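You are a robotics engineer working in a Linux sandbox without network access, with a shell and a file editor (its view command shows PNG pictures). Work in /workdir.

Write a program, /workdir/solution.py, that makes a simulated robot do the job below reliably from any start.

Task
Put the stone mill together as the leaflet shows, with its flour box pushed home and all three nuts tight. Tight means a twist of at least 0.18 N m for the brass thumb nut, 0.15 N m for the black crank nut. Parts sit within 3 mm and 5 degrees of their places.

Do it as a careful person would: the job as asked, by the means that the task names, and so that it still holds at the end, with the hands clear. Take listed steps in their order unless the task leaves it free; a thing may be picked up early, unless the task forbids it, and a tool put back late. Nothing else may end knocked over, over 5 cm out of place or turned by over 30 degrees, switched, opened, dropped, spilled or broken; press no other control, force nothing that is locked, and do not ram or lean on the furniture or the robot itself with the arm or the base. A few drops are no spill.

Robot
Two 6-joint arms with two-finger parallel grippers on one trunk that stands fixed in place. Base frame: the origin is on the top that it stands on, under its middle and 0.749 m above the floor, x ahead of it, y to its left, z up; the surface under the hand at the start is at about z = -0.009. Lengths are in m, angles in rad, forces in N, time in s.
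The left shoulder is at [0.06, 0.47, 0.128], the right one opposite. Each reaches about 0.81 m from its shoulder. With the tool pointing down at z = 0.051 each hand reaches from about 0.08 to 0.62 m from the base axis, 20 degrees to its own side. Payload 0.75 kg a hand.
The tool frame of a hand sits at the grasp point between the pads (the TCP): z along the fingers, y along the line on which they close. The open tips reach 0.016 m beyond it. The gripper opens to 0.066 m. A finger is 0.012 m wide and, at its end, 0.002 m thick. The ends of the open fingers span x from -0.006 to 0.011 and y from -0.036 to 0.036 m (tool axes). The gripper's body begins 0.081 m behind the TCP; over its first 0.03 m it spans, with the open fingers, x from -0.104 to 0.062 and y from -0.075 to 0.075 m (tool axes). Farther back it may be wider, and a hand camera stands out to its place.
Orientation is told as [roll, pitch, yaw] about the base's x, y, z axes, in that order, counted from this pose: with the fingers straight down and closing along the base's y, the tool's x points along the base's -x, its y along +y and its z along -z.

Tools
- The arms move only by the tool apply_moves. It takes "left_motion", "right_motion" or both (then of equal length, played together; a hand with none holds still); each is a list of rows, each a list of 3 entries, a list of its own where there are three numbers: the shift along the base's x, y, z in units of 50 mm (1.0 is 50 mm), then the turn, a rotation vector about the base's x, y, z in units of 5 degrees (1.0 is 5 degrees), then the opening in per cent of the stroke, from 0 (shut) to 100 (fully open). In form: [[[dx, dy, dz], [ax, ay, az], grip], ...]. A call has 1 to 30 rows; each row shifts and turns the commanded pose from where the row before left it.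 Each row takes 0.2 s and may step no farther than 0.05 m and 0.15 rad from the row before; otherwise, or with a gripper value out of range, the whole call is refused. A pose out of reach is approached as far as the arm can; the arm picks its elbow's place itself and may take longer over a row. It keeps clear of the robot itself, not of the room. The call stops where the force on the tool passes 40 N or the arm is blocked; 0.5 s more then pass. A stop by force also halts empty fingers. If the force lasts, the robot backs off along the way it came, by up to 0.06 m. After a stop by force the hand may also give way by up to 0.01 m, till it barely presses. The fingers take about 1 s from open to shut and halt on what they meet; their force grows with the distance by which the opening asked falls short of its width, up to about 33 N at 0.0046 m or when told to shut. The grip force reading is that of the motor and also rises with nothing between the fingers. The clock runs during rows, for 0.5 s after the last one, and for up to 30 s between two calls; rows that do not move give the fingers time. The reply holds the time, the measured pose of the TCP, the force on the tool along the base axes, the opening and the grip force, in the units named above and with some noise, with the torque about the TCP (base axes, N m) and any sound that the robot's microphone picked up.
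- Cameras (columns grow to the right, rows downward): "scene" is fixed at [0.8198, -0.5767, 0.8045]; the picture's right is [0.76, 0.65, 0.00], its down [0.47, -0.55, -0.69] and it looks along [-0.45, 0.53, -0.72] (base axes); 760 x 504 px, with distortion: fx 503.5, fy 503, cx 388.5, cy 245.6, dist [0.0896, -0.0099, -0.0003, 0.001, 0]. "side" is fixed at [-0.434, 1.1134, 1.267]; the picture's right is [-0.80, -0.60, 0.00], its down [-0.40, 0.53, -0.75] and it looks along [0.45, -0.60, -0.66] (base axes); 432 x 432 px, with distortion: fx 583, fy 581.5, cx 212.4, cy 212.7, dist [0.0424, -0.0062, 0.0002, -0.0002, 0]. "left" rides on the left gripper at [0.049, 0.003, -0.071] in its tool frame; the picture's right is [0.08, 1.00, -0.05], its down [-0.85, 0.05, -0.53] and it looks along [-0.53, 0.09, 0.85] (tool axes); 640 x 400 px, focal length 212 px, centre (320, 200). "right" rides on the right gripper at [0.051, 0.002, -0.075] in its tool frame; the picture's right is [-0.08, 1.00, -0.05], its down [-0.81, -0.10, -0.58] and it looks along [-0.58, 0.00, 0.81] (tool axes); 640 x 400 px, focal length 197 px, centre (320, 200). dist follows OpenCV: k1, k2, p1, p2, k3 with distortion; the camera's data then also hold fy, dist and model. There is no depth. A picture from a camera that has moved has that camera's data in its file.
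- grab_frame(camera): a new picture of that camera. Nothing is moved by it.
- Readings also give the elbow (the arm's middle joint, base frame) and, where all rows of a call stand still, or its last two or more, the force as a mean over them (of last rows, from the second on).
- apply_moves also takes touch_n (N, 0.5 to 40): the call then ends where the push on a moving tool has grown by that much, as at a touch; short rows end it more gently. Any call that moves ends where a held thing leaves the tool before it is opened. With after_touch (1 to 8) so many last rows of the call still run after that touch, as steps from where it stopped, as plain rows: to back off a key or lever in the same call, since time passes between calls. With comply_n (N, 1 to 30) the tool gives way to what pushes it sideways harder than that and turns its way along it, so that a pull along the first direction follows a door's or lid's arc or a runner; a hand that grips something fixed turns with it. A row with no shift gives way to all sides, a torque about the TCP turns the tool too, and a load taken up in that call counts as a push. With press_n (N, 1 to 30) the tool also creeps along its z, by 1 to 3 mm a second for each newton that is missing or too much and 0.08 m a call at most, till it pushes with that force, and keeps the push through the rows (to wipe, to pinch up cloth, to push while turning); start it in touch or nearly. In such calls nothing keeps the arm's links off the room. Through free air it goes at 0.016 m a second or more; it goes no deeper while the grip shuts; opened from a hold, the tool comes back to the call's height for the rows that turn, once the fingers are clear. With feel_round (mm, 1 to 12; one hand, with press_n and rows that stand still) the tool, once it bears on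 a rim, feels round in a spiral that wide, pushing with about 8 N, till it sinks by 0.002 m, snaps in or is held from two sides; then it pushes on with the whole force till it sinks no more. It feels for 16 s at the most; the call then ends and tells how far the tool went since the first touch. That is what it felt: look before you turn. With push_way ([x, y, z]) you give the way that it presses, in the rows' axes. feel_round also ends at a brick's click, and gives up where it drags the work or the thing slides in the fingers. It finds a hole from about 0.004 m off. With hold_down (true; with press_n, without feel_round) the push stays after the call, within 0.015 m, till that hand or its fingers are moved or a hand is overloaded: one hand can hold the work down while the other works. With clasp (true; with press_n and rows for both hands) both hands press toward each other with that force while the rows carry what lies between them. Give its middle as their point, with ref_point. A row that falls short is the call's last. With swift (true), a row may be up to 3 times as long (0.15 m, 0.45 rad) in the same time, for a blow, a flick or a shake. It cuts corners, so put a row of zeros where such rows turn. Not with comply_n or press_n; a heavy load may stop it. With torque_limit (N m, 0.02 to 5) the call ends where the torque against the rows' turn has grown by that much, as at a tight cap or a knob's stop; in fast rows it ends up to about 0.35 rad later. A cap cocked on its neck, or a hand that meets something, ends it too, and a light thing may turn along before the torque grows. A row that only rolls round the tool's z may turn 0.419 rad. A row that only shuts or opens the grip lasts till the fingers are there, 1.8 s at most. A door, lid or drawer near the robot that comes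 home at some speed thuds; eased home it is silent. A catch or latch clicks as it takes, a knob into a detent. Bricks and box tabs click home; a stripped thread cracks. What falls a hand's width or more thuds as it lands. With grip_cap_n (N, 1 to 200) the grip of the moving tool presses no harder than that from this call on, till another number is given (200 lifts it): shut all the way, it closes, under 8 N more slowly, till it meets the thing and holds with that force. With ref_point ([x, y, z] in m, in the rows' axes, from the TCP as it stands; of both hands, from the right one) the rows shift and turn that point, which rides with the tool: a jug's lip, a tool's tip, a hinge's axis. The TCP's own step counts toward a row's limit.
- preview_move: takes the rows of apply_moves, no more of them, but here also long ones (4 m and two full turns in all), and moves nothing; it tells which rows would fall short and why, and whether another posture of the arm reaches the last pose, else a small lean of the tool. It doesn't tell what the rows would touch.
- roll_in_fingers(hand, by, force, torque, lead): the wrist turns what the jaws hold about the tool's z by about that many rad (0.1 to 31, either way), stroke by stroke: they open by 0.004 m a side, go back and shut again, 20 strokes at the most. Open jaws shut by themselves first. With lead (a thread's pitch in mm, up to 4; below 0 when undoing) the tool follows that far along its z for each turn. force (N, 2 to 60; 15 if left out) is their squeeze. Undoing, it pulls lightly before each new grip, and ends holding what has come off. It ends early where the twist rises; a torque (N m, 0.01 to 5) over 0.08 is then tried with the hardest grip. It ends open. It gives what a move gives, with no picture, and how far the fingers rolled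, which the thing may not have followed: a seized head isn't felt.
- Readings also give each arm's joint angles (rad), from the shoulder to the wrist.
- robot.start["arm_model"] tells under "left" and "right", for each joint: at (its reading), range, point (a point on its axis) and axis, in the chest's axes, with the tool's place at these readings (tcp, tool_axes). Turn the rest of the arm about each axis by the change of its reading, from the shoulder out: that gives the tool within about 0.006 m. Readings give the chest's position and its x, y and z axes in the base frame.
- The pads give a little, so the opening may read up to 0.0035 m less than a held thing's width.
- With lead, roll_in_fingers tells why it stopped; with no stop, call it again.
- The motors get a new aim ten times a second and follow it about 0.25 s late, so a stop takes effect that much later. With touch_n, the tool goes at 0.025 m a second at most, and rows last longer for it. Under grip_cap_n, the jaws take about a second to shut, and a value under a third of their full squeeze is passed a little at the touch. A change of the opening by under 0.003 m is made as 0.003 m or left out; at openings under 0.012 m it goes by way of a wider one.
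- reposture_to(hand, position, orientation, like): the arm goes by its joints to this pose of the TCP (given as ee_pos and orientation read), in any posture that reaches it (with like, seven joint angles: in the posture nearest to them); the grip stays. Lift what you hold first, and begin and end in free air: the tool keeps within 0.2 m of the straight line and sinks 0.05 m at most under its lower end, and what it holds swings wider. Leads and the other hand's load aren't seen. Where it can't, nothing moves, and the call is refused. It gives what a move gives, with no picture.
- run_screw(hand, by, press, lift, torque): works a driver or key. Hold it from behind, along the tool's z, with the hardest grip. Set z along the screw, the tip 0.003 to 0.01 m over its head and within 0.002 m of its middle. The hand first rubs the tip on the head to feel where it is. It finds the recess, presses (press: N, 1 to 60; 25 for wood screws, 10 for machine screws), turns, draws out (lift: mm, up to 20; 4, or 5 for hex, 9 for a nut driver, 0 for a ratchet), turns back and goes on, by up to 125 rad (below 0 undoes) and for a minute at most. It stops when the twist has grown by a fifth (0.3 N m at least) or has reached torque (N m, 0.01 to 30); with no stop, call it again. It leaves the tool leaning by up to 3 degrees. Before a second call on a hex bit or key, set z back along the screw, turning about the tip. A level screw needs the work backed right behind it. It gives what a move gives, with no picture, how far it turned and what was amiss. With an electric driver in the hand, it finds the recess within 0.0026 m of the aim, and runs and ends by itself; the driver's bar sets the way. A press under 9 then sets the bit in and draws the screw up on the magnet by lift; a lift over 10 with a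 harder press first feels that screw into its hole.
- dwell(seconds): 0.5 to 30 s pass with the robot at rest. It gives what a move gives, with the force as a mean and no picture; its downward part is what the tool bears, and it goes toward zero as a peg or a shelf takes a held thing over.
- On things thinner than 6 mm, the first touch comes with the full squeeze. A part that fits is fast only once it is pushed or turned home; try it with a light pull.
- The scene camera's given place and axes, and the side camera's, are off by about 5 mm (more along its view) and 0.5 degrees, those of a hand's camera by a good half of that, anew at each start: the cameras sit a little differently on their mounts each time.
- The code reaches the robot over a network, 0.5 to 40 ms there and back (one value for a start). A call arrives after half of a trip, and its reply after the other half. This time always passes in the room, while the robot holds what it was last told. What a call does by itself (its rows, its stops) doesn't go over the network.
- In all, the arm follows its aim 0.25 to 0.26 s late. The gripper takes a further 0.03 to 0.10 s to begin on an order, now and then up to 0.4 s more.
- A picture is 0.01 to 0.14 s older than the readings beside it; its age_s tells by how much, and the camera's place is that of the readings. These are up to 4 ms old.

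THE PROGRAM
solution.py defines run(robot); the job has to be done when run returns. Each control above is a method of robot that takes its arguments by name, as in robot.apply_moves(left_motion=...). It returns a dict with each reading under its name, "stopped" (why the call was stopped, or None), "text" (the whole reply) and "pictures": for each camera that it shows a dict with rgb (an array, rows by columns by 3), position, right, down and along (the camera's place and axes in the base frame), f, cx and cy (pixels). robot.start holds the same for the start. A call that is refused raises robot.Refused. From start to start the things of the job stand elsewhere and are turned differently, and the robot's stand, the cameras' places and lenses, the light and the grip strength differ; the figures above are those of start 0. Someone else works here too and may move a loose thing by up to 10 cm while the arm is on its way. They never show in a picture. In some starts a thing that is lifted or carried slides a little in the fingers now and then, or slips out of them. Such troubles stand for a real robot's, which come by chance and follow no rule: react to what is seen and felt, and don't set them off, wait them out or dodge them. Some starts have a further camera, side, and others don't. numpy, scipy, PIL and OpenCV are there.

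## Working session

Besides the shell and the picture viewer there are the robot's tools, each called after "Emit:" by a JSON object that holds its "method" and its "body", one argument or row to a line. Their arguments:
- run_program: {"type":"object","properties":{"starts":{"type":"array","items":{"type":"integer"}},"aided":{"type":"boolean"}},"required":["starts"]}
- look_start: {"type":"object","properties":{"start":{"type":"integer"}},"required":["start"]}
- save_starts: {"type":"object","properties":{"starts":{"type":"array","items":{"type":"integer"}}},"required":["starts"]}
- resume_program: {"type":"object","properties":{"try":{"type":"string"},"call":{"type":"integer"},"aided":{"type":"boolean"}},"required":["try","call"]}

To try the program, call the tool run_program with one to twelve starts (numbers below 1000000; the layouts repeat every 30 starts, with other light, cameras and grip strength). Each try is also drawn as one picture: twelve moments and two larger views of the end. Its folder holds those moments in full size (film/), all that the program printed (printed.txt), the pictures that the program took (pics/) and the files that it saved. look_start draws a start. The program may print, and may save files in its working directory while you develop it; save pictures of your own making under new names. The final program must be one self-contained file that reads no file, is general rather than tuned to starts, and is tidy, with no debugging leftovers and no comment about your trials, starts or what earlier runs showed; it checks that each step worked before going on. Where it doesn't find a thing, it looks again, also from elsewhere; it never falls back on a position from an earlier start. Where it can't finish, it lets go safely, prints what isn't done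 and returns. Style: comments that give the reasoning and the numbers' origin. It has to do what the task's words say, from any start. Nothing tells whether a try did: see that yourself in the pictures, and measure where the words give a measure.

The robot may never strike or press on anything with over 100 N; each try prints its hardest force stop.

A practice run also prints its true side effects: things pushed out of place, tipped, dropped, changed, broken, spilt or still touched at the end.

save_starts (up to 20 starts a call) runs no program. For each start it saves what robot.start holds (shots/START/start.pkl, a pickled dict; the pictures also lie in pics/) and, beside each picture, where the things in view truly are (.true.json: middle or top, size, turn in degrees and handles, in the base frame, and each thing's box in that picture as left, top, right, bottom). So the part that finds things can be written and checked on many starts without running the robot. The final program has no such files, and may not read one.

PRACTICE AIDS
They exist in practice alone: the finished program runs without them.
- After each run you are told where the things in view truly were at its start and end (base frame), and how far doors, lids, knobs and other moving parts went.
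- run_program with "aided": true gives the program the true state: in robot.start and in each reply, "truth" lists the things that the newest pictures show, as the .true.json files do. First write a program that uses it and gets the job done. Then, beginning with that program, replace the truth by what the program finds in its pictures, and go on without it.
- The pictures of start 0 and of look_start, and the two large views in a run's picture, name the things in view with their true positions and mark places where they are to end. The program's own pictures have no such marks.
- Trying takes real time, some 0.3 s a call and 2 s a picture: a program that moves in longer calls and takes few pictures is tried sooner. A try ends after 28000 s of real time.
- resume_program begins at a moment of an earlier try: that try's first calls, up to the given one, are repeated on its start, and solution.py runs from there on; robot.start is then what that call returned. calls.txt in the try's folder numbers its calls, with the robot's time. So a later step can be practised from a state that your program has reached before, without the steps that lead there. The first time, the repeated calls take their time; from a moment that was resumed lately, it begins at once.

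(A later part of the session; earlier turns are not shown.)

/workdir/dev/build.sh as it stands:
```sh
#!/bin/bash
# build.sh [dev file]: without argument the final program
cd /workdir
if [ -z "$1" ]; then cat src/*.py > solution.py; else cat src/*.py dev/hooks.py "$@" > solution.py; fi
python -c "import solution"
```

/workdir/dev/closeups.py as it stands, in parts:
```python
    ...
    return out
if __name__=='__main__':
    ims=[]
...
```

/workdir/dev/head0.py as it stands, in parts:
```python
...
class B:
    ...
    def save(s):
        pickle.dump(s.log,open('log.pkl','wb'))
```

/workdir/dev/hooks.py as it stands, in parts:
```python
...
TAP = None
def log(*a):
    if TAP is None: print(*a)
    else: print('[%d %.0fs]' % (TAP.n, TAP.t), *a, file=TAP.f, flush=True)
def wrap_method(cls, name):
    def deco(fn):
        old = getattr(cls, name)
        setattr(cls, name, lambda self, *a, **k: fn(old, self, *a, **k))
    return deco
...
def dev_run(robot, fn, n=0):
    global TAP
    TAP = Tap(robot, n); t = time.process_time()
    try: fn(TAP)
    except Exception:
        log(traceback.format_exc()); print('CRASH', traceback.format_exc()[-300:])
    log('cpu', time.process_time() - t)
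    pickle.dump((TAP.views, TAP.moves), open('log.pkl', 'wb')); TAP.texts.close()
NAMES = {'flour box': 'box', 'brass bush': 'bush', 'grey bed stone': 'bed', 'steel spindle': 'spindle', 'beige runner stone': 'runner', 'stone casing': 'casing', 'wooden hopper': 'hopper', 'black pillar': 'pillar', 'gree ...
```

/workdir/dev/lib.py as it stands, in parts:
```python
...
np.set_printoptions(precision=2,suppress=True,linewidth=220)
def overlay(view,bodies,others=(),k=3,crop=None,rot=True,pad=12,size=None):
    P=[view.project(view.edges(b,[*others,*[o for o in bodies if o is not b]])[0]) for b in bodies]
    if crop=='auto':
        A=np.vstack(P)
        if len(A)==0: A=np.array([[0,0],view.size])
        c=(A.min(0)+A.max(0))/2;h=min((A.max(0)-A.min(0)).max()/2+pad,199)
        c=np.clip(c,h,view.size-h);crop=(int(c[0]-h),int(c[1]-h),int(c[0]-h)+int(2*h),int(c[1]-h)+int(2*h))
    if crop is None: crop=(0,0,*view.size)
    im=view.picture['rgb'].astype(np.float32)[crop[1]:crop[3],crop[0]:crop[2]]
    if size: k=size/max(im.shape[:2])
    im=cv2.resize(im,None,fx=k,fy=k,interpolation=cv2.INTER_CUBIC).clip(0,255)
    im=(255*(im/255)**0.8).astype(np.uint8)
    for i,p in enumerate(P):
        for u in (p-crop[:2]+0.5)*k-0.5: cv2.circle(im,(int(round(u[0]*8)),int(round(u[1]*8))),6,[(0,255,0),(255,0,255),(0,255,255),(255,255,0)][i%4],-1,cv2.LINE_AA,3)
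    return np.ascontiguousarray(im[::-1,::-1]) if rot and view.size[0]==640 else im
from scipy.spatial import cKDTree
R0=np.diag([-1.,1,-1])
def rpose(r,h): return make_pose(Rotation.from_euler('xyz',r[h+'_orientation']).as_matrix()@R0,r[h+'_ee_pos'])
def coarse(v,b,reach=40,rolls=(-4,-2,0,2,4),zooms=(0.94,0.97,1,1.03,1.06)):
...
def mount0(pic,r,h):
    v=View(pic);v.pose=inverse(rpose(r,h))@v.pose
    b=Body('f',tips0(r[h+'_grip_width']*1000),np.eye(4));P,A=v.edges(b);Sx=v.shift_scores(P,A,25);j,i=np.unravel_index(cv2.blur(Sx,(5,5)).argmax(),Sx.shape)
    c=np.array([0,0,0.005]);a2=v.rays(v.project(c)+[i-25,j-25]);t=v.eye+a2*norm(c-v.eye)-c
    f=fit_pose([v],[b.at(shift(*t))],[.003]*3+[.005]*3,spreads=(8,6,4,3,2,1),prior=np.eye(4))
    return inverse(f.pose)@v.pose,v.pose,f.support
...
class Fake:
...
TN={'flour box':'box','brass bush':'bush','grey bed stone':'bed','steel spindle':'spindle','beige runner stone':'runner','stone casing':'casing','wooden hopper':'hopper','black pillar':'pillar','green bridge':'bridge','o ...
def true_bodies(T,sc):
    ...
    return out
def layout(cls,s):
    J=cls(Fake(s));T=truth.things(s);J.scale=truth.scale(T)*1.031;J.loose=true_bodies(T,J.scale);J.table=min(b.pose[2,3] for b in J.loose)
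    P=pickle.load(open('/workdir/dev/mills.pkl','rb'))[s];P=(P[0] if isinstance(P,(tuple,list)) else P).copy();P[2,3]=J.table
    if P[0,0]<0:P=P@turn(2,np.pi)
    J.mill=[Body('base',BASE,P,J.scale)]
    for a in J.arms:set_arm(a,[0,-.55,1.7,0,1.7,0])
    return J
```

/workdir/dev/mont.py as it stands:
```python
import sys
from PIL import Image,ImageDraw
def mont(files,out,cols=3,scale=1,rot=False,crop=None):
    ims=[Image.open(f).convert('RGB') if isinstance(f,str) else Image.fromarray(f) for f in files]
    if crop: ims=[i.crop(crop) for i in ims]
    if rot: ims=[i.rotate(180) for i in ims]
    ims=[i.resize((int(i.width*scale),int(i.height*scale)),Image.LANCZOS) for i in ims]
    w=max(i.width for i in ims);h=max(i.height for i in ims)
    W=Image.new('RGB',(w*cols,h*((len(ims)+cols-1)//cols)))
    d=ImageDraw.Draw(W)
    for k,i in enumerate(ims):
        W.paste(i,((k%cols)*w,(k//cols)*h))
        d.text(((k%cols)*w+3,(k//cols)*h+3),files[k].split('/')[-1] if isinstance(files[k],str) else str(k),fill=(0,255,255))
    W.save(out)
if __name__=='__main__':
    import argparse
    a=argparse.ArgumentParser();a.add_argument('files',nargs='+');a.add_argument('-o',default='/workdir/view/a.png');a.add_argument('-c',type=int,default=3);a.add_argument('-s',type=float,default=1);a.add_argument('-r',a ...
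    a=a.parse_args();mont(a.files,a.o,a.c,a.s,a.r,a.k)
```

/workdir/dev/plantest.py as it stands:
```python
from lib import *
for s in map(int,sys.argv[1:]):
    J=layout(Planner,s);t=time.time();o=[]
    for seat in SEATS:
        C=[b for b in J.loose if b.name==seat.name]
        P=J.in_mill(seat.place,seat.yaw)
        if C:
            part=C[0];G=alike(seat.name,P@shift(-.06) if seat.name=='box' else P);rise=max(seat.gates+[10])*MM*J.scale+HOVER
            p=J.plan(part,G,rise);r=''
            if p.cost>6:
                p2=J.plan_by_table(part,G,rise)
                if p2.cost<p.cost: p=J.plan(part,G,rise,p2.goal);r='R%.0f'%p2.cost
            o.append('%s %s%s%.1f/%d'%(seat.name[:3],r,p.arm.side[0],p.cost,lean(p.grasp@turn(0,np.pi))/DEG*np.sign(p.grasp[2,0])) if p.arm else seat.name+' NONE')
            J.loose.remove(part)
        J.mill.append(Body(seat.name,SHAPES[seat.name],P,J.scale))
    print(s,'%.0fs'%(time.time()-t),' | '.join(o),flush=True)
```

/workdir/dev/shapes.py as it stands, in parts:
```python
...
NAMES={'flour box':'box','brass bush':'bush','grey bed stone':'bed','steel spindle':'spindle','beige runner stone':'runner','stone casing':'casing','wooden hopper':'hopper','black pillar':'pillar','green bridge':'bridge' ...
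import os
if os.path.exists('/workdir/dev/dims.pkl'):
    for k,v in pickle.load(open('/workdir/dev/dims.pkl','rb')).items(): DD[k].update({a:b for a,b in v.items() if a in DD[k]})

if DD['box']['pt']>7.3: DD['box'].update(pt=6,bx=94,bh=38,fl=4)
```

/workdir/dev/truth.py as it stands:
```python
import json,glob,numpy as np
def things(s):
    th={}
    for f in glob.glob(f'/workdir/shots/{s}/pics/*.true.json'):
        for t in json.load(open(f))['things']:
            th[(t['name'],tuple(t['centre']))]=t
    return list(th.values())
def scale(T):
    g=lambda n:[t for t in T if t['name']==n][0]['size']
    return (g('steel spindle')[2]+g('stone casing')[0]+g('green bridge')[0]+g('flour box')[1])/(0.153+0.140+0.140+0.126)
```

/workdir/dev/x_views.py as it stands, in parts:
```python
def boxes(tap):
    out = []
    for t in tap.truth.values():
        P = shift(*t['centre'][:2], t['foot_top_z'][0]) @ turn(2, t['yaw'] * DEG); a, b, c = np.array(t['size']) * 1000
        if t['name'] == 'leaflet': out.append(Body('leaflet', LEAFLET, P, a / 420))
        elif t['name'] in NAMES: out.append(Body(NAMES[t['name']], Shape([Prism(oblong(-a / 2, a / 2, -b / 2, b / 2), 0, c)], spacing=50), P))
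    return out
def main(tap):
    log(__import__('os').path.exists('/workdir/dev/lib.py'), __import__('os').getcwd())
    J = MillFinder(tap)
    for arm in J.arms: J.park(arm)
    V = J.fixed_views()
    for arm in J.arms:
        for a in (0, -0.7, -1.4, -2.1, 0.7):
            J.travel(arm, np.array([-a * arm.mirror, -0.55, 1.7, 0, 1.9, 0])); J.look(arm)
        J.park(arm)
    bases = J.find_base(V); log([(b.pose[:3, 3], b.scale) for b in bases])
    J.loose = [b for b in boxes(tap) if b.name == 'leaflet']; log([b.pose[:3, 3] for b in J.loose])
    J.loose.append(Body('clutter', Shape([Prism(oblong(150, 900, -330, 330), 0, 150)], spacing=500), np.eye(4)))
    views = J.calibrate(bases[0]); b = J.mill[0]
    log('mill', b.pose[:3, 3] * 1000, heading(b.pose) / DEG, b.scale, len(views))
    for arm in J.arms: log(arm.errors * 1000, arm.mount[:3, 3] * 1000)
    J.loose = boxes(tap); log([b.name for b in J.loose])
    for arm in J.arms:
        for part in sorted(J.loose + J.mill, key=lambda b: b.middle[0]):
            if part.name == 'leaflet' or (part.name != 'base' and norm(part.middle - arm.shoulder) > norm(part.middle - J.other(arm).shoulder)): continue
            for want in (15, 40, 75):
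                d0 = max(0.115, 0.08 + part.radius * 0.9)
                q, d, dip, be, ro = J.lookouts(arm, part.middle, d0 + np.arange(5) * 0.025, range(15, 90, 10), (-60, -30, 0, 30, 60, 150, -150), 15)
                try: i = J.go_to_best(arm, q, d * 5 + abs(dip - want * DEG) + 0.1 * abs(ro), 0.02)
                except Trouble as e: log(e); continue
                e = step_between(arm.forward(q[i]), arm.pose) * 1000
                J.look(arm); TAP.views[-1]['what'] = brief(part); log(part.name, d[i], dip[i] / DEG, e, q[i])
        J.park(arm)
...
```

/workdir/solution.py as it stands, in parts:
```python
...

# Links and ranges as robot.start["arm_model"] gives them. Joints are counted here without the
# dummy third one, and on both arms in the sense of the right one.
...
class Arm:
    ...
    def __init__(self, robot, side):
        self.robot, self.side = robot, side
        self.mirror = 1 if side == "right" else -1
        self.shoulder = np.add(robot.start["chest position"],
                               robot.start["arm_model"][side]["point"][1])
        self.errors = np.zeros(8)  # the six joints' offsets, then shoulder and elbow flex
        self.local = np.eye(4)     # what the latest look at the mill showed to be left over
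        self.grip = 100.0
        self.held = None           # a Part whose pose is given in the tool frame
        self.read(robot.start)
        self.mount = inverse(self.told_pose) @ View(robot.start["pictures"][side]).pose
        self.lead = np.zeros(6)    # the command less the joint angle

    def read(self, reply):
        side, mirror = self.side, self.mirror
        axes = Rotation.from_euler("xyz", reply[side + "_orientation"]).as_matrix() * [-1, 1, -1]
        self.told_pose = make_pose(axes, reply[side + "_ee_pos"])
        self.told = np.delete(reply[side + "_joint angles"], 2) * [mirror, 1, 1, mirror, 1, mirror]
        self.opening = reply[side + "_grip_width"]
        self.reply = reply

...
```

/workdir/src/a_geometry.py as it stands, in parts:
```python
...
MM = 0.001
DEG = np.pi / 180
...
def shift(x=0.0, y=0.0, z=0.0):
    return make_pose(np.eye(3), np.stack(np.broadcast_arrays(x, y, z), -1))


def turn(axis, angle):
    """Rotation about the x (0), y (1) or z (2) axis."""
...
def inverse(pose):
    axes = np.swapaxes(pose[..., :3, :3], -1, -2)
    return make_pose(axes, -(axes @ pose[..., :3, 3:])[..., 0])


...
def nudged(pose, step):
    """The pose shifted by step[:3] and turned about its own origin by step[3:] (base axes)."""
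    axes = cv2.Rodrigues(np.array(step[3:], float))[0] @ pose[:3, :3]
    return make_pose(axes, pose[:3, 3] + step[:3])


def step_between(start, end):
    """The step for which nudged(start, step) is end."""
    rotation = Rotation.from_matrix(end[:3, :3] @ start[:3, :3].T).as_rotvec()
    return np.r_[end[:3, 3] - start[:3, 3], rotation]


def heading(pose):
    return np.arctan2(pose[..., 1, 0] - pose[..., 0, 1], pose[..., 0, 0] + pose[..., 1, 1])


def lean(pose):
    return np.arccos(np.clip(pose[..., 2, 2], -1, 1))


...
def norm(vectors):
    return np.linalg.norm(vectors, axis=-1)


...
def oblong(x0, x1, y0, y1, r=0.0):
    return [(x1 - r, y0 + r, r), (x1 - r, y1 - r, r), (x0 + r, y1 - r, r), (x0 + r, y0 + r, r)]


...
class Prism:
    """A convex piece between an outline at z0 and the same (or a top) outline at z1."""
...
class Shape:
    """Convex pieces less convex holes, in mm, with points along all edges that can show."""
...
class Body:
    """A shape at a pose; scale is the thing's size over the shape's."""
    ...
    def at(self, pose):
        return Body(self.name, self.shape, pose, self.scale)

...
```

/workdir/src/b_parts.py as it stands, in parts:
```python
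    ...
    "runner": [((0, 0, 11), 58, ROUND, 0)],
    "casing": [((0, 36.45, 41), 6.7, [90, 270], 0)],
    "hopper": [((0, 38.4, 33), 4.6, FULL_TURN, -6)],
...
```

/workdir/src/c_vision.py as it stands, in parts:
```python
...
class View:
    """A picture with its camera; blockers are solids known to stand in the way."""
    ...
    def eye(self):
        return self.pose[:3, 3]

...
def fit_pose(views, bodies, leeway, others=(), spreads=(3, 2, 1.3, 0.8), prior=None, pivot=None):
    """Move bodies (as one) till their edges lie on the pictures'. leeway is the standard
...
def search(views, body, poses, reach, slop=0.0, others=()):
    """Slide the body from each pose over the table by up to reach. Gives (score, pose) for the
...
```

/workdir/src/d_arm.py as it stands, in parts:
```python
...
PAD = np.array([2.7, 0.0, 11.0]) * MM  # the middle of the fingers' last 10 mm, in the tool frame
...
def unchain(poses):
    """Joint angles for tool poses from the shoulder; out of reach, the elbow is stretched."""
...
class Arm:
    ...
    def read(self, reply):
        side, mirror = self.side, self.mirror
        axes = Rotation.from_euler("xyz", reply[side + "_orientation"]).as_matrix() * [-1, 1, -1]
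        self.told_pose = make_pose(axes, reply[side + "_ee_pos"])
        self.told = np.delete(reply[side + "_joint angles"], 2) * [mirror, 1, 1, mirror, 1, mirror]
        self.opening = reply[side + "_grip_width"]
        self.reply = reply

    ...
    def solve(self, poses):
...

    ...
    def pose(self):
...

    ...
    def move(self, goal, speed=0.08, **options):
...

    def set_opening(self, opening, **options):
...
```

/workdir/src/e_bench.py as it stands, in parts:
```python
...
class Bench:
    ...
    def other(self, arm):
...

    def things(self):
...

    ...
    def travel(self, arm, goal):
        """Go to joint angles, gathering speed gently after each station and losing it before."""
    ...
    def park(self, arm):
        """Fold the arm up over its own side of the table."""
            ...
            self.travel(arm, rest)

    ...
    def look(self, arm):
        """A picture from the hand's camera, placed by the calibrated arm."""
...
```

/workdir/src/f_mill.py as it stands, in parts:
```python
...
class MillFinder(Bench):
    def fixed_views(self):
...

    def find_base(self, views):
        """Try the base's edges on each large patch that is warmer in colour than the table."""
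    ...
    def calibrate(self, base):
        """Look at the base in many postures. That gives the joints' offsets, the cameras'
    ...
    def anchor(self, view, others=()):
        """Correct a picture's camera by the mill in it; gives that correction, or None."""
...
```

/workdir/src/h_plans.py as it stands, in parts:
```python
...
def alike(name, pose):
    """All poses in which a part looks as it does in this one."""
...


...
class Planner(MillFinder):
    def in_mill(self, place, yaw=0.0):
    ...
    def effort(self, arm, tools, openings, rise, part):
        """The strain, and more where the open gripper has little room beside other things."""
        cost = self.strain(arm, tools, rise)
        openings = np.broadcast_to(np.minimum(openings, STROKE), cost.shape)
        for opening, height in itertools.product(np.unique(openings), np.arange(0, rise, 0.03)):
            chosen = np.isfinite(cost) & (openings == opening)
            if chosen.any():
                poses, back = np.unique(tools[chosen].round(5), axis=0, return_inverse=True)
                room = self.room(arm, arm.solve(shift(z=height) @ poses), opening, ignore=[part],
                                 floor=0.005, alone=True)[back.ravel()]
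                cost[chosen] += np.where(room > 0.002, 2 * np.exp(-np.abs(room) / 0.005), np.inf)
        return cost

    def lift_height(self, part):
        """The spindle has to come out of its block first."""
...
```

```bash
cd /workdir && sed -i 's/"casing": \[((0, 36.45, 41), 6.7, \[90, 270\], 0)\],/"casing": [((0, 36.45, 42), 6.7, [90, 270], 0), ((51, 0, 30), 24, [90, 270], 0)],/' src/b_parts.py && sed -i 's/np.arange(0, rise, 0.03)/np.arange(0.003, rise, 0.03)/; s/floor=0.005, alone/floor=0.003, alone/' src/h_plans.py && sed -i "s/        if C:/        if seat.name=='box': J.loose0=J.loose; J.loose=[b for b in J.loose if b.name=='box' or J.lane().distance(b.to_world(b.shape.points)).min()>0]\n        if C:/; s/            J.loose.remove(part)/            if seat.name=='box': J.loose=J.loose0\n            J.loose.remove(part);o[-1]+=' w%.0f'%(p.width*1000) if seat.name=='casing' and p.arm else ''/" dev/plantest.py && (python dev/plantest.py $(seq 0 14) > /tmp/a.txt & python dev/plantest.py $(seq 15 29) > /tmp/b.txt; wait; cat /tmp/a.txt /tmp/b.txt | sed 's/ | [a-z]* /|/g')
```

```text
0 13s box NONE|r5.0/-59|r4.2/40|r3.1/-40|l4.5/-59|l2.5/19 w25|l3.2/-30|l3.7/-29|l2.3/-10|r3.8/40|r2.8/-29|l2.6/9|r4.6/29|l2.5/-20
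1 11s box l2.7/-10|r3.1/9|r2.9/9|r2.5/-29|r4.3/-50|l3.3/29 w24|r2.7/40|l5.0/49|r3.3/-29|r2.8/-20|r2.5/9|r3.5/29|r2.3/-20|r2.6/-20
2 13s box l2.8/-20|r3.1/9|r2.9/9|r1.9/-20|r3.8/-29|l3.4/-40 w23|r2.8/40|r3.2/40|l3.3/29|r2.4/-10|r2.2/9|r2.6/9|r2.0/0|r2.1/9
3 10s box l2.7/-10|l5.7/-59|r3.0/9|r2.4/-20|r4.1/-29|r3.0/19 w23|l3.2/-40|l5.2/49|l3.2/29|NONE|r2.6/9|l2.9/-29|r2.8/19|r2.8/-29
4 18s box l1.5/-10|l2.8/0|r5.5/-59|l2.6/-40|l3.5/-40|l2.2/-20 w25|l2.8/-20|l2.5/19|l2.1/-10|l2.9/-10|l3.0/-20|R3l2.3/-10|r3.5/40|l2.0/-10
5 9s box l1.8/-10|l3.2/9|l3.1/9|r3.8/-50|r4.7/-59|l3.3/-10 w23|l2.8/40|l3.0/-29|l2.3/-10|l3.6/-29|r3.2/-29|r4.6/-50|r4.5/-50|l2.4/-20
6 9s box l2.0/9|r5.4/-59|l2.9/0|l3.2/-40|l4.7/-59|l2.4/-20 w25|l3.0/30|l3.0/-29|l3.8/-29|r4.9/-50|l3.2/29|l2.4/9|r3.9/-50|r4.3/-50
7 8s box l2.0/0|l3.6/9|r3.4/9|r2.5/-29|l3.1/-29|l2.7/-20 w22|r3.0/-40|l3.0/-29|l2.2/-10|NONE|r3.2/-20|r3.3/-29|l4.7/-50|r3.1/-29
8 9s box l2.6/19|r3.2/9|l3.2/9|r2.7/-29|r3.7/-29|l2.7/-20 w23|r3.2/40|l3.3/-29|l2.4/-10|r3.2/29|l3.1/-29|r3.2/-29|r2.7/19|l3.0/-20
9 16s box r3.5/-29|l3.0/9|l2.5/9|l2.4/-29|l3.2/-29|l2.6/-10 w22|l2.4/40|l2.3/-10|l1.9/9|l2.9/-20|r3.4/-40|l2.4/9|r4.0/-50|l2.0/-10
10 14s box l1.9/-10|r5.1/-50|l3.5/9|r3.2/-40|r4.1/-40|R4l3.0/-20 w22|l3.0/40|l3.1/-29|l2.4/9|r4.2/-50|l3.0/29|l2.5/-10|R5r3.4/40|r3.7/40
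11 17s box NONE|l5.8/-59|l2.9/0|l3.8/-50|R5l3.8/-40|l2.7/-20 w25|l2.6/30|l3.2/-29|l2.8/19|l3.0/19|r3.0/-29|l4.1/-50|r3.9/-50|l2.6/-20
12 17s box r3.1/-29|l5.0/-59|l2.4/0|l2.2/-29|R6l4.4/40|l2.1/-20 w24|l2.3/30|l2.4/-10|l1.8/9|r5.3/-50|l2.7/-20|l1.8/-10|l3.0/29|l2.5/-20
13 14s box l1.9/-10|l2.7/9|R5l3.1/9|l3.3/49|l3.9/-29|l2.8/-20 w23|l3.1/40|l2.6/19|l2.1/9|l3.8/40|r3.7/-40|l2.4/-10|r4.1/-50|r4.8/-59
14 10s box l2.4/-10|r5.0/-59|r5.7/-59|r2.7/-29|l4.1/-50|l3.0/29 w25|l3.0/30|r4.2/49|l2.6/19|r3.5/40|r3.0/-20|l2.8/-20|r3.4/40|r3.4/40
15 9s box l2.3/-20|r3.0/0|r3.6/-10|r2.6/-29|r3.9/-50|r2.7/-20 w24|l3.2/-40|r4.1/49|r3.2/-29|r2.7/9|r2.6/-10|r2.6/19|r2.2/9|r2.6/9
16 8s box l2.2/-10|l2.9/9|r5.5/-50|r3.9/-50|l4.1/-29|l2.6/19 w23|r3.3/-40|l3.2/-29|l3.0/-20|l3.0/19|r3.5/-29|l2.6/9|r3.6/40|l2.9/19
17 15s box r3.5/-29|l2.9/9|l2.6/9|l2.3/-29|l3.6/-29|l2.6/-10 w23|l2.7/40|l2.8/-10|l2.8/-10|r3.4/29|l2.8/9|l2.2/0|l2.7/9|l2.4/9
18 14s box l1.9/-10|r5.2/-59|R4l2.9/9|l3.4/-50|l4.1/-29|l2.3/-10 w24|l3.2/40|l2.6/19|l2.1/9|NONE|l2.7/-20|l2.7/-20|r4.8/-50|l3.3/40
19 6s box l2.2/-10|r4.9/-59|r4.8/40|r2.7/-29|l4.2/-50|l2.9/29 w24|r3.0/-40|r4.2/-50|l2.9/19|r3.5/40|l3.7/40|r3.8/40|r3.1/29|r3.3/40
20 16s box R3l2.0/-20|l5.1/-59|l2.3/9|l1.0/-20|l3.3/-29|l2.4/-10 w23|l2.0/40|l2.3/-10|l2.9/29|l2.2/0|l2.1/0|l2.5/-20|l2.0/0|l1.9/9
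21 8s box l2.1/-10|l3.8/9|l4.0/-10|r2.6/-29|l4.8/-59|r3.0/29 w24|l2.7/-30|l4.0/-40|l2.8/19|r3.4/40|l4.0/-40|l3.3/-29|r3.2/29|r2.9/-29
22 13s box l2.1/-10|r3.2/0|r3.2/0|r2.0/-20|R5r4.0/-40|r2.5/-20 w25|l3.2/-40|r3.6/-40|l2.8/19|r3.1/-20|r2.2/-10|r3.2/-29|r2.5/9|r2.6/-20
23 11s box l2.0/9|r4.6/9|r4.4/9|r2.7/-29|l3.5/-29|l2.7/-20 w23|r3.0/-40|l3.0/-20|l2.3/-10|l3.2/-10|r2.6/-20|r4.0/40|r3.2/29|l2.9/-20
24 19s box l2.6/-29|r2.6/9|r3.5/9|r2.2/-20|R6r4.0/-29|r3.5/-29 w23|r2.6/30|r2.5/9|l3.4/-40|r2.6/9|r2.5/9|r2.8/19|r2.4/9|r2.8/-20
25 15s box l1.6/-10|l2.9/9|l3.3/9|r2.9/-29|l3.3/-29|l2.4/19 w23|r3.1/-40|l2.7/-20|l2.0/-10|r4.3/-40|r2.9/-20|r4.1/40|r3.8/29|l2.3/-10
26 19s box l1.8/-10|l3.1/0|r5.7/-59|l2.8/-40|l4.4/40|l2.5/-20 w25|l3.1/30|l2.8/-29|NONE|l2.8/19|r3.6/-40|R4l2.6/-10|R4l2.8/19|l2.4/-20
27 23s box l1.8/-10|l3.3/0|l2.8/0|l3.3/49|R4l3.8/-40|l2.9/-20 w25|l2.8/-30|l3.2/-29|l2.4/9|r4.4/-50|r3.0/-29|R4l2.7/-20|r4.0/40|l3.8/-40
28 12s box l2.2/-10|r5.3/-50|l3.5/9|r3.5/-40|l3.8/-20|l3.3/19 w22|l3.5/40|l3.6/-29|l2.5/9|l3.7/-29|l3.3/-29|R4l3.0/-20|R4r3.4/40|l3.7/40
29 6s box l1.4/-10|l2.8/9|l2.6/0|l2.5/-40|l3.4/-29|r3.9/-50 w23|l2.3/40|l2.2/-10|l2.0/-10|r5.0/-50|l2.5/-10|l4.9/-59|r4.1/-50|l2.5/-20
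```

```bash
cd /workdir && cat >> src/d_arm.py <<'E'

    def settle(self, goal, tolerance=0.0007, speed=0.05, **options):
        """Move, and correct what friction has left over; the height matters less."""
        for _ in range(5):
            self.move(goal, speed, **options)
            if norm(step_between(self.pose, goal) * [1, 1, 0.4, 0.04, 0.04, 0.04]) < tolerance:
                break
E
cat > src/i_hands.py <<'E'


# ======================================================================================
# Taking, carrying and setting down
# ======================================================================================

class Lost(Trouble):
    """A part isn't where it was."""


class Hands(Planner):
    def spot(self, part, views, reach):
        """Measure the pose of a loose part from close by."""
        others = [body for body in self.things() if body is not part]
        yaws = [0] if LOOKS[part.name] == 24 else np.linspace(-8, 8, 5) * reach
        guess = search(views, part, part.pose @ turn(2, yaws), reach, others=others)[0][1]
        fit = fit_pose(views, [part.at(guess)], [0.005, 0.005, 0.002, 0.003, 0.003, 0.1], others)
        if fit.support < 0.45:
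            raise Lost(f"the {part.name} isn't where it was")
        part.pose = fit.pose
        return fit

    def take(self, part, plan):
        arm, lift = plan.arm, self.lift_height(part)
        self.park(self.other(arm))
        arm.local = np.eye(4)
        arm.set_opening(plan.width + TAKE_SPARE)
        self.travel(arm, arm.solve(shift(z=lift) @ part.pose @ plan.grasp))
        self.spot(part, [self.look(arm)], 0.015)
        arm.settle(shift(z=0.022) @ part.pose @ plan.grasp, 0.002)
        self.spot(part, [self.look(arm)], 0.003)
        arm.settle(shift(z=0.016) @ part.pose @ plan.grasp, 0.001)
        arm.settle(shift(z=0.003) @ part.pose @ plan.grasp, 0.002, 0.03)
        arm.settle(part.pose @ plan.grasp, 0.0008, 0.02)
        arm.set_opening(0)
        # The pads have pushed the part into their middle and square to themselves.
        slip = step_between(np.eye(4), inverse(arm.pose) @ part.pose @ plan.grasp)
        self.loose.remove(part)
        arm.held = part.at(nudged(np.eye(4), slip * [1, 0, 1, 0, 1, 0]) @ inverse(plan.grasp))
        arm.move(shift(z=lift) @ arm.pose, 0.06)
        self.check_hold(arm, self.look(arm))

    def check_hold(self, arm, view):
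        """Measure how the part lies between the pads: it can slide and turn in their plane."""
        to_tool = arm.mount @ inverse(view.pose)
        own = View(view.picture, arm.mount, [view.blockers[0].at(np.eye(4))]
                   + [body.at(to_tool @ body.pose) for body in self.mill])
        fit = fit_pose([own], [arm.held], [0.002, 0.0005, 0.001, 0.02, 0.05, 0.02], pivot=PAD)
        arm.held.pose = fit.pose
        return fit

    def sight(self, arm):
        """One picture shows both the mill and the held part."""
        view = self.look(arm)
        carried = [arm.held.at(arm.pose @ arm.held.pose)] if arm.held else []
        correction = self.anchor(view, carried)
        if correction is not None:
            arm.local = correction @ arm.local
        if arm.held:
            self.check_hold(arm, view)
        return view

    def let_go(self, arm, width, rise):
        part = arm.held.at(arm.pose @ arm.held.pose)
        arm.set_opening(width + DROP_SPARE)
        arm.held = None
        arm.move(shift(z=rise) @ arm.pose, 0.06)
        return part
E
python - <<'E'
s=open('dev/hooks.py').read()
s=s[:s.index('def boxes(tap)')]
lib=open('dev/lib.py').read()
s+=lib[lib.index('def overlay('):lib.index('from scipy.spatial import cKDTree')]
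s+=lib[lib.index('TN={'):lib.index('def layout(')]
s+='''
import os
from PIL import Image
def note(view, bodies, tag='', others=()):
    if TAP is None: return
    os.makedirs('ov', exist_ok=True)
    Image.fromarray(overlay(view, bodies, others, crop='auto', size=480, pad=25)).save('ov/%04d%s.jpg' % (getattr(view, 'n', TAP.n), tag), quality=90)
def mm(step): return np.r_[step[:3] * 1000, step[3:] / DEG].round(1)
def true_now(name): return [(t['centre'], t['yaw'], t['tilt'], t['foot_top_z']) for t in TAP.last if TN.get(t['name']) == name]
class Pk(pickle.Pickler):
    def persistent_id(s, o):
        if o is TAP: return 'tap'
        if isinstance(o, Shape):
            for k, v in {**globals(), **SHAPES}.items():
                if v is o: return k
class Up(pickle.Unpickler):
    def persistent_load(s, k): return TAP if k == 'tap' else {**globals(), **SHAPES}[k]
    def find_class(s, m, n): return globals()[n] if n in globals() and getattr(globals()[n], '__module__', '') == __name__ else super().find_class(m, n)
def save_state(J, tag):
    sys.modules.setdefault(__name__, type(sys)(__name__)).__dict__.update(globals())
    Pk(open('state_%d.pkl' % TAP.n, 'wb')).dump(J.__dict__); log('STATE', tag)
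def load_state(cls, path):
    J = cls.__new__(cls); J.__dict__.update(Up(open(path, 'rb')).load()); TAP.n = int(path.split('_')[-1][:-4])
    for a in J.arms: a.read(TAP.start)
    return J
@wrap_method(Hands, 'spot')
def _(old, self, part, views, reach):
    P = part.pose
    try: f = old(self, part, views, reach); log('  spot', part.name, 'sup %.2f n %d' % (f.support, f.count), mm(step_between(P, part.pose)), 'z %.1f' % ((part.pose[2, 3] - self.table) * 1000)); return f
    finally: note(views[-1], [part], 'spot')
@wrap_method(Hands, 'check_hold')
def _(old, self, arm, view):
    P = arm.held.pose; f = old(self, arm, view); log('  hold', 'sup %.2f n %d' % (f.support, f.count), mm(step_between(P, arm.held.pose)), 'w %.1f' % (arm.opening * 1000))
    note(view, [arm.held.at(view.pose @ inverse(arm.mount) @ arm.held.pose)] + (self.mill if norm(arm.pose[:2, 3] - self.mill[0].pose[:2, 3]) < .1 else []), 'hold'); return f
@wrap_method(MillFinder, 'anchor')
def _(old, self, view, *a):
    P = view.pose @ shift(z=.09); c = old(self, view, *a); log('  anchor', None if c is None else mm(step_between(P, c @ P))); return c
@wrap_method(Arm, 'settle')
def _(old, self, goal, *a, **k):
    n = TAP.n; old(self, goal, *a, **k); log('  settle', TAP.n - n, mm(step_between(goal, self.pose)))
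'''
open('dev/hooks.py','w').write(s)
E
cat > dev/x_one.py <<'E'
def main(tap):
    J = Hands(tap)
    for arm in J.arms: J.park(arm)
    V = J.fixed_views()
    bases = J.find_base(V); log([(b.pose[:3, 3], b.scale) for b in bases])
    T = list(tap.truth.values())
    J.loose = true_bodies(T, bases[0].scale)
    J.unseen.append(Body('clutter', Shape([Prism(oblong(150, 900, -330, 330), 0, 150)], spacing=500), np.eye(4)))
    views = J.calibrate(bases[0]); b = J.mill[0]; J.unseen = []
    log('mill', b.pose[:3, 3] * 1000, heading(b.pose) / DEG, b.scale, len(views))
    for arm in J.arms: log(arm.errors * 1000, arm.mount[:3, 3] * 1000)
    J.loose = true_bodies(tap.truth.values(), J.scale); log([b.name for b in J.loose], J.loose[0].pose[2, 3])
    save_state(J, 'calibrated')
    for seat in SEATS[1:4]:
        part = [b for b in J.loose if b.name == seat.name][0]
        rise = max(seat.gates) * MM * J.scale + HOVER
        plan = J.plan(part, alike(seat.name, J.in_mill(seat.place, seat.yaw)), rise); arm = plan.arm
        log(seat.name, plan.cost, arm.side, lean(plan.grasp) / DEG)
        J.take(part, plan)
        tool = lambda h: shift(z=h) @ plan.goal @ inverse(arm.held.pose)
        err = lambda: mm(step_between(plan.goal, arm.pose @ arm.held.pose))
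        J.travel(arm, arm.solve(tool(rise))); J.sight(arm)
        for g in seat.gates:
            h = g * MM * J.scale
            arm.settle(tool(h + .007), .001); J.sight(arm); arm.settle(tool(h + .003), .0005); log('gate', err(), true_now(seat.name))
            save_state(J, 'gate')
            arm.move(tool(h - .005), .01, touching=True); log('through', err(), arm.reply[arm.side + '_wrist_force'])
        arm.move(tool(-.004), .01, touching=True); log('down', err(), arm.reply[arm.side + '_wrist_force'])
        J.sight(arm); log('seen', err(), true_now(seat.name))
        p = J.let_go(arm, plan.width, rise); J.mill.append(p.at(plan.goal)); v = J.sight(arm); note(v, J.mill, 'done'); log('left', true_now(seat.name))
        save_state(J, seat.name)
def run(robot): dev_run(robot, main)
E
dev/build.sh dev/x_one.py
```

```text
Traceback (most recent call last):
  File "<stdin>", line 2, in <module>
ValueError: substring not found
```

Emit:
{"method": "run_program", "body": {
  "starts": [2,9],
  "aided": true
}}

```text
start 2: the program ran to its end; ended at 0 s after 0 calls; force stops 0; side effects: none; picture: runs/012_start2/film.png
truly, at the start (base frame, m): flour box middle [0.402, 0.196, 0.015], turned 17.0 degrees; brass bush middle [0.299, 0.053, 0.008], turned -144.0 degrees; grey bed stone middle [0.141, -0.046, 0.004], turned 80.0 degrees; steel spindle middle [0.453, -0.29, 0.072], turned -166.0 degrees; beige runner stone middle [0.246, -0.031, 0.005], turned 67.0 degrees; stone casing middle [0.198, 0.24, 0.017], turned -132.0 degrees; wooden hopper middle [0.506, -0.138, 0.017], turned -69.0 degrees; black pillar middle [0.444, 0.09, 0.017], turned 168.0 degrees; black pillar middle [0.36, 0.308, 0.017], turned 130.0 degrees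; green bridge middle [0.293, -0.322, 0.001], turned 30.0 degrees; orange crank middle [0.152, -0.608, 0.021], turned 78.0 degrees; brass thumb nut middle [0.43, -0.468, 0.003], turned 170.0 degrees; brass thumb nut middle [0.239, -0.155, 0.003], turned 10.0 degrees; black crank nut middle [0.246, -0.493, 0.005], turned 174.0 degrees; spindle block middle [0.453, -0.29, 0.009], turned -104.0 degrees; leaflet middle [0.609, 0.192, 0.123], turned -90.0 degrees
truly, at the end (base frame, m): flour box middle [0.402, 0.196, 0.015], turned 17.0 degrees; brass bush middle [0.299, 0.053, 0.008], turned -144.0 degrees; grey bed stone middle [0.141, -0.046, 0.004], turned 80.0 degrees; steel spindle middle [0.453, -0.29, 0.072], turned -166.0 degrees; beige runner stone middle [0.246, -0.031, 0.005], turned 67.0 degrees; stone casing middle [0.198, 0.24, 0.017], turned -132.0 degrees; wooden hopper middle [0.506, -0.138, 0.017], turned -69.0 degrees; black pillar middle [0.444, 0.09, 0.017], turned 168.0 degrees; black pillar middle [0.36, 0.308, 0.017], turned 130.0 degrees; green bridge middle [0.293, -0.322, 0.001], turned 30.0 degrees; orange crank middle [0.152, -0.608, 0.021], turned 78.0 degrees; brass thumb nut middle [0.43, -0.468, 0.003], turned 170.0 degrees; brass thumb nut middle [0.239, -0.155, 0.003], turned 10.0 degrees; black crank nut middle [0.246, -0.493, 0.005], turned 174.0 degrees; spindle block middle [0.453, -0.29, 0.009], turned -104.0 degrees; leaflet middle [0.609, 0.192, 0.123], turned -90.0 degrees
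CRASH al), []
                     ~~~~~~~~~~^^^^^^^^^^^
  File "solution.py", line 906, in route
    stations += [*arm.solve(shift(*np.transpose(steps)) @ pose, end),
                  ~~~~~~~~~^^^^^^^^^^^^^^^^^^^^^^^^^^^^^^^^^^^^^^^^^
TypeError: Arm.solve() takes 2 positional arguments but 3 were given

start 9: the program ran to its end; ended at 0 s after 0 calls; force stops 0; side effects: none; picture: runs/012_start9/film.png
truly, at the start (base frame, m): flour box middle [0.537, -0.044, 0.018], turned -131.0 degrees; brass bush middle [0.269, -0.05, 0.011], turned 40.0 degrees; grey bed stone middle [0.243, 0.338, 0.007], turned 28.0 degrees; steel spindle middle [0.414, -0.052, 0.073], turned -78.0 degrees; beige runner stone middle [0.205, 0.006, 0.008], turned 102.0 degrees; stone casing middle [0.51, 0.169, 0.02], turned -33.0 degrees; wooden hopper middle [0.186, 0.156, 0.02], turned 12.0 degrees; black pillar middle [0.301, 0.287, 0.02], turned 70.0 degrees; black pillar middle [0.087, 0.264, 0.02], turned 178.0 degrees; green bridge middle [0.206, -0.117, 0.004], turned 105.0 degrees; orange crank middle [0.453, -0.318, 0.024], turned 117.0 degrees; brass thumb nut middle [0.203, -0.229, 0.006], turned -21.0 degrees; brass thumb nut middle [0.108, -0.023, 0.006], turned 10.0 degrees; black crank nut middle [0.262, 0.466, 0.008], turned 48.0 degrees; spindle block middle [0.414, -0.052, 0.012], turned -74.0 degrees
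truly, at the end (base frame, m): flour box middle [0.537, -0.044, 0.018], turned -131.0 degrees; brass bush middle [0.269, -0.05, 0.011], turned 40.0 degrees; grey bed stone middle [0.243, 0.338, 0.007], turned 28.0 degrees; steel spindle middle [0.414, -0.052, 0.073], turned -78.0 degrees; beige runner stone middle [0.205, 0.006, 0.008], turned 102.0 degrees; stone casing middle [0.51, 0.169, 0.02], turned -33.0 degrees; wooden hopper middle [0.186, 0.156, 0.02], turned 12.0 degrees; black pillar middle [0.301, 0.287, 0.02], turned 70.0 degrees; black pillar middle [0.087, 0.264, 0.02], turned 178.0 degrees; green bridge middle [0.206, -0.117, 0.004], turned 105.0 degrees; orange crank middle [0.453, -0.318, 0.024], turned 117.0 degrees; brass thumb nut middle [0.203, -0.229, 0.006], turned -21.0 degrees; brass thumb nut middle [0.108, -0.023, 0.006], turned 10.0 degrees; black crank nut middle [0.262, 0.466, 0.008], turned 48.0 degrees; spindle block middle [0.414, -0.052, 0.012], turned -74.0 degrees
CRASH al), []
                     ~~~~~~~~~~^^^^^^^^^^^
  File "solution.py", line 906, in route
    stations += [*arm.solve(shift(*np.transpose(steps)) @ pose, end),
                  ~~~~~~~~~^^^^^^^^^^^^^^^^^^^^^^^^^^^^^^^^^^^^^^^^^
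TypeError: Arm.solve() takes 2 positional arguments but 3 were given
```

```bash
cd /workdir && sed -i 's/arm.solve(shift(\*np.transpose(steps)) @ pose, end)/arm.solve(shift(*np.transpose(steps)) @ pose)/' src/e_bench.py && python - <<'E'
s=open('dev/hooks.py').read()
s=s[:s.index('NAMES = {')]
lib=open('dev/lib.py').read()
s+=lib[lib.index('def overlay('):lib.index('from scipy.spatial import cKDTree')]
s+=lib[lib.index('TN={'):lib.index('def layout(')]
s+='''
import os
from PIL import Image
def note(view, bodies, tag='', others=()):
    if TAP is None: return
    os.makedirs('ov', exist_ok=True)
    Image.fromarray(overlay(view, bodies, others, crop='auto', size=480, pad=25)).save('ov/%04d%s.jpg' % (getattr(view, 'n', TAP.n), tag), quality=90)
def mm(step): return np.r_[step[:3] * 1000, step[3:] / DEG].round(1)
def true_now(name): return [(t['centre'], t['yaw'], t['tilt'], t['foot_top_z']) for t in TAP.last if TN.get(t['name']) == name]
class Pk(pickle.Pickler):
    def persistent_id(s, o):
        if o is TAP: return 'tap'
        if isinstance(o, type) and globals().get(o.__name__) is o: return o.__name__
        if isinstance(o, Shape):
            for k, v in {**globals(), **SHAPES}.items():
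                if v is o: return k
class Up(pickle.Unpickler):
    def persistent_load(s, k): return TAP if k == 'tap' else {**globals(), **SHAPES}[k]
def save_state(J, tag):
    with open('state_%d.pkl' % TAP.n, 'wb') as f: Pk(f).dump(J.__dict__)
    log('STATE', tag)
def load_state(cls, path):
    J = cls.__new__(cls); J.__dict__.update(Up(open(path, 'rb')).load()); TAP.n = int(path.split('_')[-1][:-4])
    for a in J.arms: a.read(TAP.start)
    return J
@wrap_method(Hands, 'spot')
def _(old, self, part, views, reach):
    P = part.pose
    try: f = old(self, part, views, reach); log('  spot', part.name, 'sup %.2f n %d' % (f.support, f.count), mm(step_between(P, part.pose)), 'z %.1f' % ((part.pose[2, 3] - self.table) * 1000)); return f
    finally: note(views[-1], [part], 'spot')
@wrap_method(Hands, 'check_hold')
def _(old, self, arm, view):
    P = arm.held.pose; f = old(self, arm, view); log('  hold', 'sup %.2f n %d' % (f.support, f.count), mm(step_between(P, arm.held.pose)), 'w %.1f' % (arm.opening * 1000))
    note(view, [arm.held.at(view.pose @ inverse(arm.mount) @ arm.held.pose)] + (self.mill if norm(arm.pose[:2, 3] - self.mill[0].pose[:2, 3]) < .1 else []), 'hold'); return f
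@wrap_method(MillFinder, 'anchor')
def _(old, self, view, *a):
    P = view.pose @ shift(z=.09); c = old(self, view, *a); log('  anchor', None if c is None else mm(step_between(P, c @ P))); return c
@wrap_method(Arm, 'settle')
def _(old, self, goal, *a, **k):
    n = TAP.n; old(self, goal, *a, **k); log('  settle', TAP.n - n, mm(step_between(goal, self.pose)))
'''
open('dev/hooks.py','w').write(s)
E
dev/build.sh dev/x_one.py; python -m pyflakes solution.py 2>&1 | head -3; python -m pylint --version 2>&1 | head -1
cat > dev/mock.py <<'E'
# kinematic stand-in for the robot, for smoke tests of motion code
from lib import *
class Mock:
    class Refused(Exception): pass
    def __init__(s,n):
        s.start=Fake(n).start;s.r=dict(s.start);s.P={h:rpose(s.start,h) for h in('left','right')};s.calls=0;s.rows=0
        s.sh={h:np.add(s.start['chest position'],s.start['arm_model'][h]['point'][1]) for h in s.P}
    def reply(s):
        for h,P in s.P.items():
            m=1 if h=='right' else -1;q=unchain(shift(*-s.sh[h])@P)*[m,1,1,m,1,m]
            s.r.update({h+'_ee_pos':list(P[:3,3]),h+'_orientation':list(Rotation.from_matrix(P[:3,:3]*[-1,1,-1]).as_euler('xyz')),h+'_joint angles':list(np.insert(q,2,0))})
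        s.calls+=1;return dict(s.r,stopped=None,text='')
    def apply_moves(s,**k):
        for h in s.P:
            for d,a,g in k.get(h+'_motion',[]): s.P[h]=nudged(s.P[h],np.r_[np.multiply(d,.05),np.multiply(a,5*DEG)]);s.r[h+'_grip_width']=g*.00066;s.rows+=1
        return s.reply()
    def reposture_to(s,**k): return s.reply()
    def grab_frame(s,camera): return s.reply()
if __name__=='__main__':
    R=Mock(2);J=Hands(R)
    for a in J.arms: J.park(a);print(a.joints,R.calls,R.rows);a.settle(shift(z=-.05)@a.pose);a.set_opening(.02)
E
python dev/mock.py
```

```text
python3.13: No module named pyflakes
python3.13: No module named pylint
[-0.   -0.56  1.71 -0.    1.7  -0.  ] 2 6
[-0.   -0.56  1.71  0.    1.7  -0.  ] 6 20
```

Emit:
{"method": "run_program", "body": {
  "starts": [2,9],
  "aided": true
}}

```text
start 2: the program ran to its end; ended at 311 s after 131 calls; force stops 0; side effects: mill bed is still touched; picture: runs/013_start2/film.png
truly, at the start (base frame, m): flour box middle [0.402, 0.196, 0.015], turned 17.0 degrees; brass bush middle [0.299, 0.053, 0.008], turned -144.0 degrees; grey bed stone middle [0.141, -0.046, 0.004], turned 80.0 degrees; steel spindle middle [0.453, -0.29, 0.072], turned -166.0 degrees; beige runner stone middle [0.246, -0.031, 0.005], turned 67.0 degrees; stone casing middle [0.198, 0.24, 0.017], turned -132.0 degrees; wooden hopper middle [0.506, -0.138, 0.017], turned -69.0 degrees; black pillar middle [0.444, 0.09, 0.017], turned 168.0 degrees; black pillar middle [0.36, 0.308, 0.017], turned 130.0 degrees; green bridge middle [0.293, -0.322, 0.001], turned 30.0 degrees; orange crank middle [0.152, -0.608, 0.021], turned 78.0 degrees; brass thumb nut middle [0.43, -0.468, 0.003], turned 170.0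 degrees; brass thumb nut middle [0.239, -0.155, 0.003], turned 10.0 degrees; black crank nut middle [0.246, -0.493, 0.005], turned 174.0 degrees; spindle block middle [0.453, -0.29, 0.009], turned -104.0 degrees; leaflet middle [0.609, 0.192, 0.123], turned -90.0 degrees
truly, at the end (base frame, m): flour box middle [0.402, 0.196, 0.015], turned 17.0 degrees; brass bush middle [0.333, -0.114, 0.06], turned -75.0 degrees; grey bed stone middle [0.141, -0.047, 0.048], turned 80.0 degrees; steel spindle middle [0.453, -0.29, 0.072], turned -166.0 degrees; beige runner stone middle [0.246, -0.031, 0.005], turned 67.0 degrees; stone casing middle [0.198, 0.24, 0.017], turned -132.0 degrees; wooden hopper middle [0.506, -0.138, 0.017], turned -69.0 degrees; black pillar middle [0.444, 0.09, 0.017], turned 168.0 degrees; black pillar middle [0.36, 0.308, 0.017], turned 130.0 degrees; green bridge middle [0.293, -0.322, 0.001], turned 30.0 degrees; orange crank middle [0.152, -0.608, 0.021], turned 78.0 degrees; brass thumb nut middle [0.43, -0.468, 0.003], turned 170.0 degrees; brass thumb nut middle [0.239, -0.155, 0.003], turned 10.0 degrees; black crank nut middle [0.246, -0.493, 0.005], turned 174.0 degrees; spindle block middle [0.453, -0.29, 0.009], turned -104.0 degrees
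CRASH   File "solution.py", line 920, in travel
    stations, path = self.route(arm, goal), []
                     ~~~~~~~~~~^^^^^^^^^^^
  File "solution.py", line 916, in route
    raise Trouble(f"there is no clear way for the {arm.side} arm")
<run_path>.Trouble: there is no clear way for the right arm

start 9: the program ran to its end; ended at 333 s after 128 calls; force stops 0; side effects: mill bed is still touched; picture: runs/013_start9/film.png
truly, at the start (base frame, m): flour box middle [0.537, -0.044, 0.018], turned -131.0 degrees; brass bush middle [0.269, -0.05, 0.011], turned 40.0 degrees; grey bed stone middle [0.243, 0.338, 0.007], turned 28.0 degrees; steel spindle middle [0.414, -0.052, 0.073], turned -78.0 degrees; beige runner stone middle [0.205, 0.006, 0.008], turned 102.0 degrees; stone casing middle [0.51, 0.169, 0.02], turned -33.0 degrees; wooden hopper middle [0.186, 0.156, 0.02], turned 12.0 degrees; black pillar middle [0.301, 0.287, 0.02], turned 70.0 degrees; black pillar middle [0.087, 0.264, 0.02], turned 178.0 degrees; green bridge middle [0.206, -0.117, 0.004], turned 105.0 degrees; orange crank middle [0.453, -0.318, 0.024], turned 117.0 degrees; brass thumb nut middle [0.203, -0.229, 0.006], turned -21.0 degrees; brass thumb nut middle [0.108, -0.023, 0.006], turned 10.0 degrees; black crank nut middle [0.262, 0.466, 0.008], turned 48.0 degrees; spindle block middle [0.414, -0.052, 0.012], turned -74.0 degrees
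truly, at the end (base frame, m): flour box middle [0.537, -0.044, 0.018], turned -131.0 degrees; brass bush middle [0.361, 0.134, 0.061], turned 61.0 degrees; grey bed stone middle [0.242, 0.338, 0.051], turned 28.0 degrees; steel spindle middle [0.414, -0.052, 0.073], turned -78.0 degrees; beige runner stone middle [0.205, 0.006, 0.008], turned 102.0 degrees; stone casing middle [0.51, 0.169, 0.02], turned -33.0 degrees; wooden hopper middle [0.186, 0.156, 0.02], turned 12.0 degrees; black pillar middle [0.301, 0.287, 0.02], turned 70.0 degrees; black pillar middle [0.087, 0.264, 0.02], turned 178.0 degrees; green bridge middle [0.206, -0.117, 0.004], turned 105.0 degrees; orange crank middle [0.453, -0.318, 0.024], turned 117.0 degrees; brass thumb nut middle [0.203, -0.229, 0.006], turned -21.0 degrees; brass thumb nut middle [0.108, -0.023, 0.006], turned 10.0 degrees; black crank nut middle [0.262, 0.466, 0.008], turned 48.0 degrees; leaflet middle [0.517, 0.493, 0.128], turned -73.0 degrees; spindle block middle [0.414, -0.052, 0.012], turned -74.0 degrees
CRASH 
  File "solution.py", line 920, in travel
    stations, path = self.route(arm, goal), []
                     ~~~~~~~~~~^^^^^^^^^^^
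  File "solution.py", line 916, in route
    raise Trouble(f"there is no clear way for the {arm.side} arm")
<run_path>.Trouble: there is no clear way for the left arm
```

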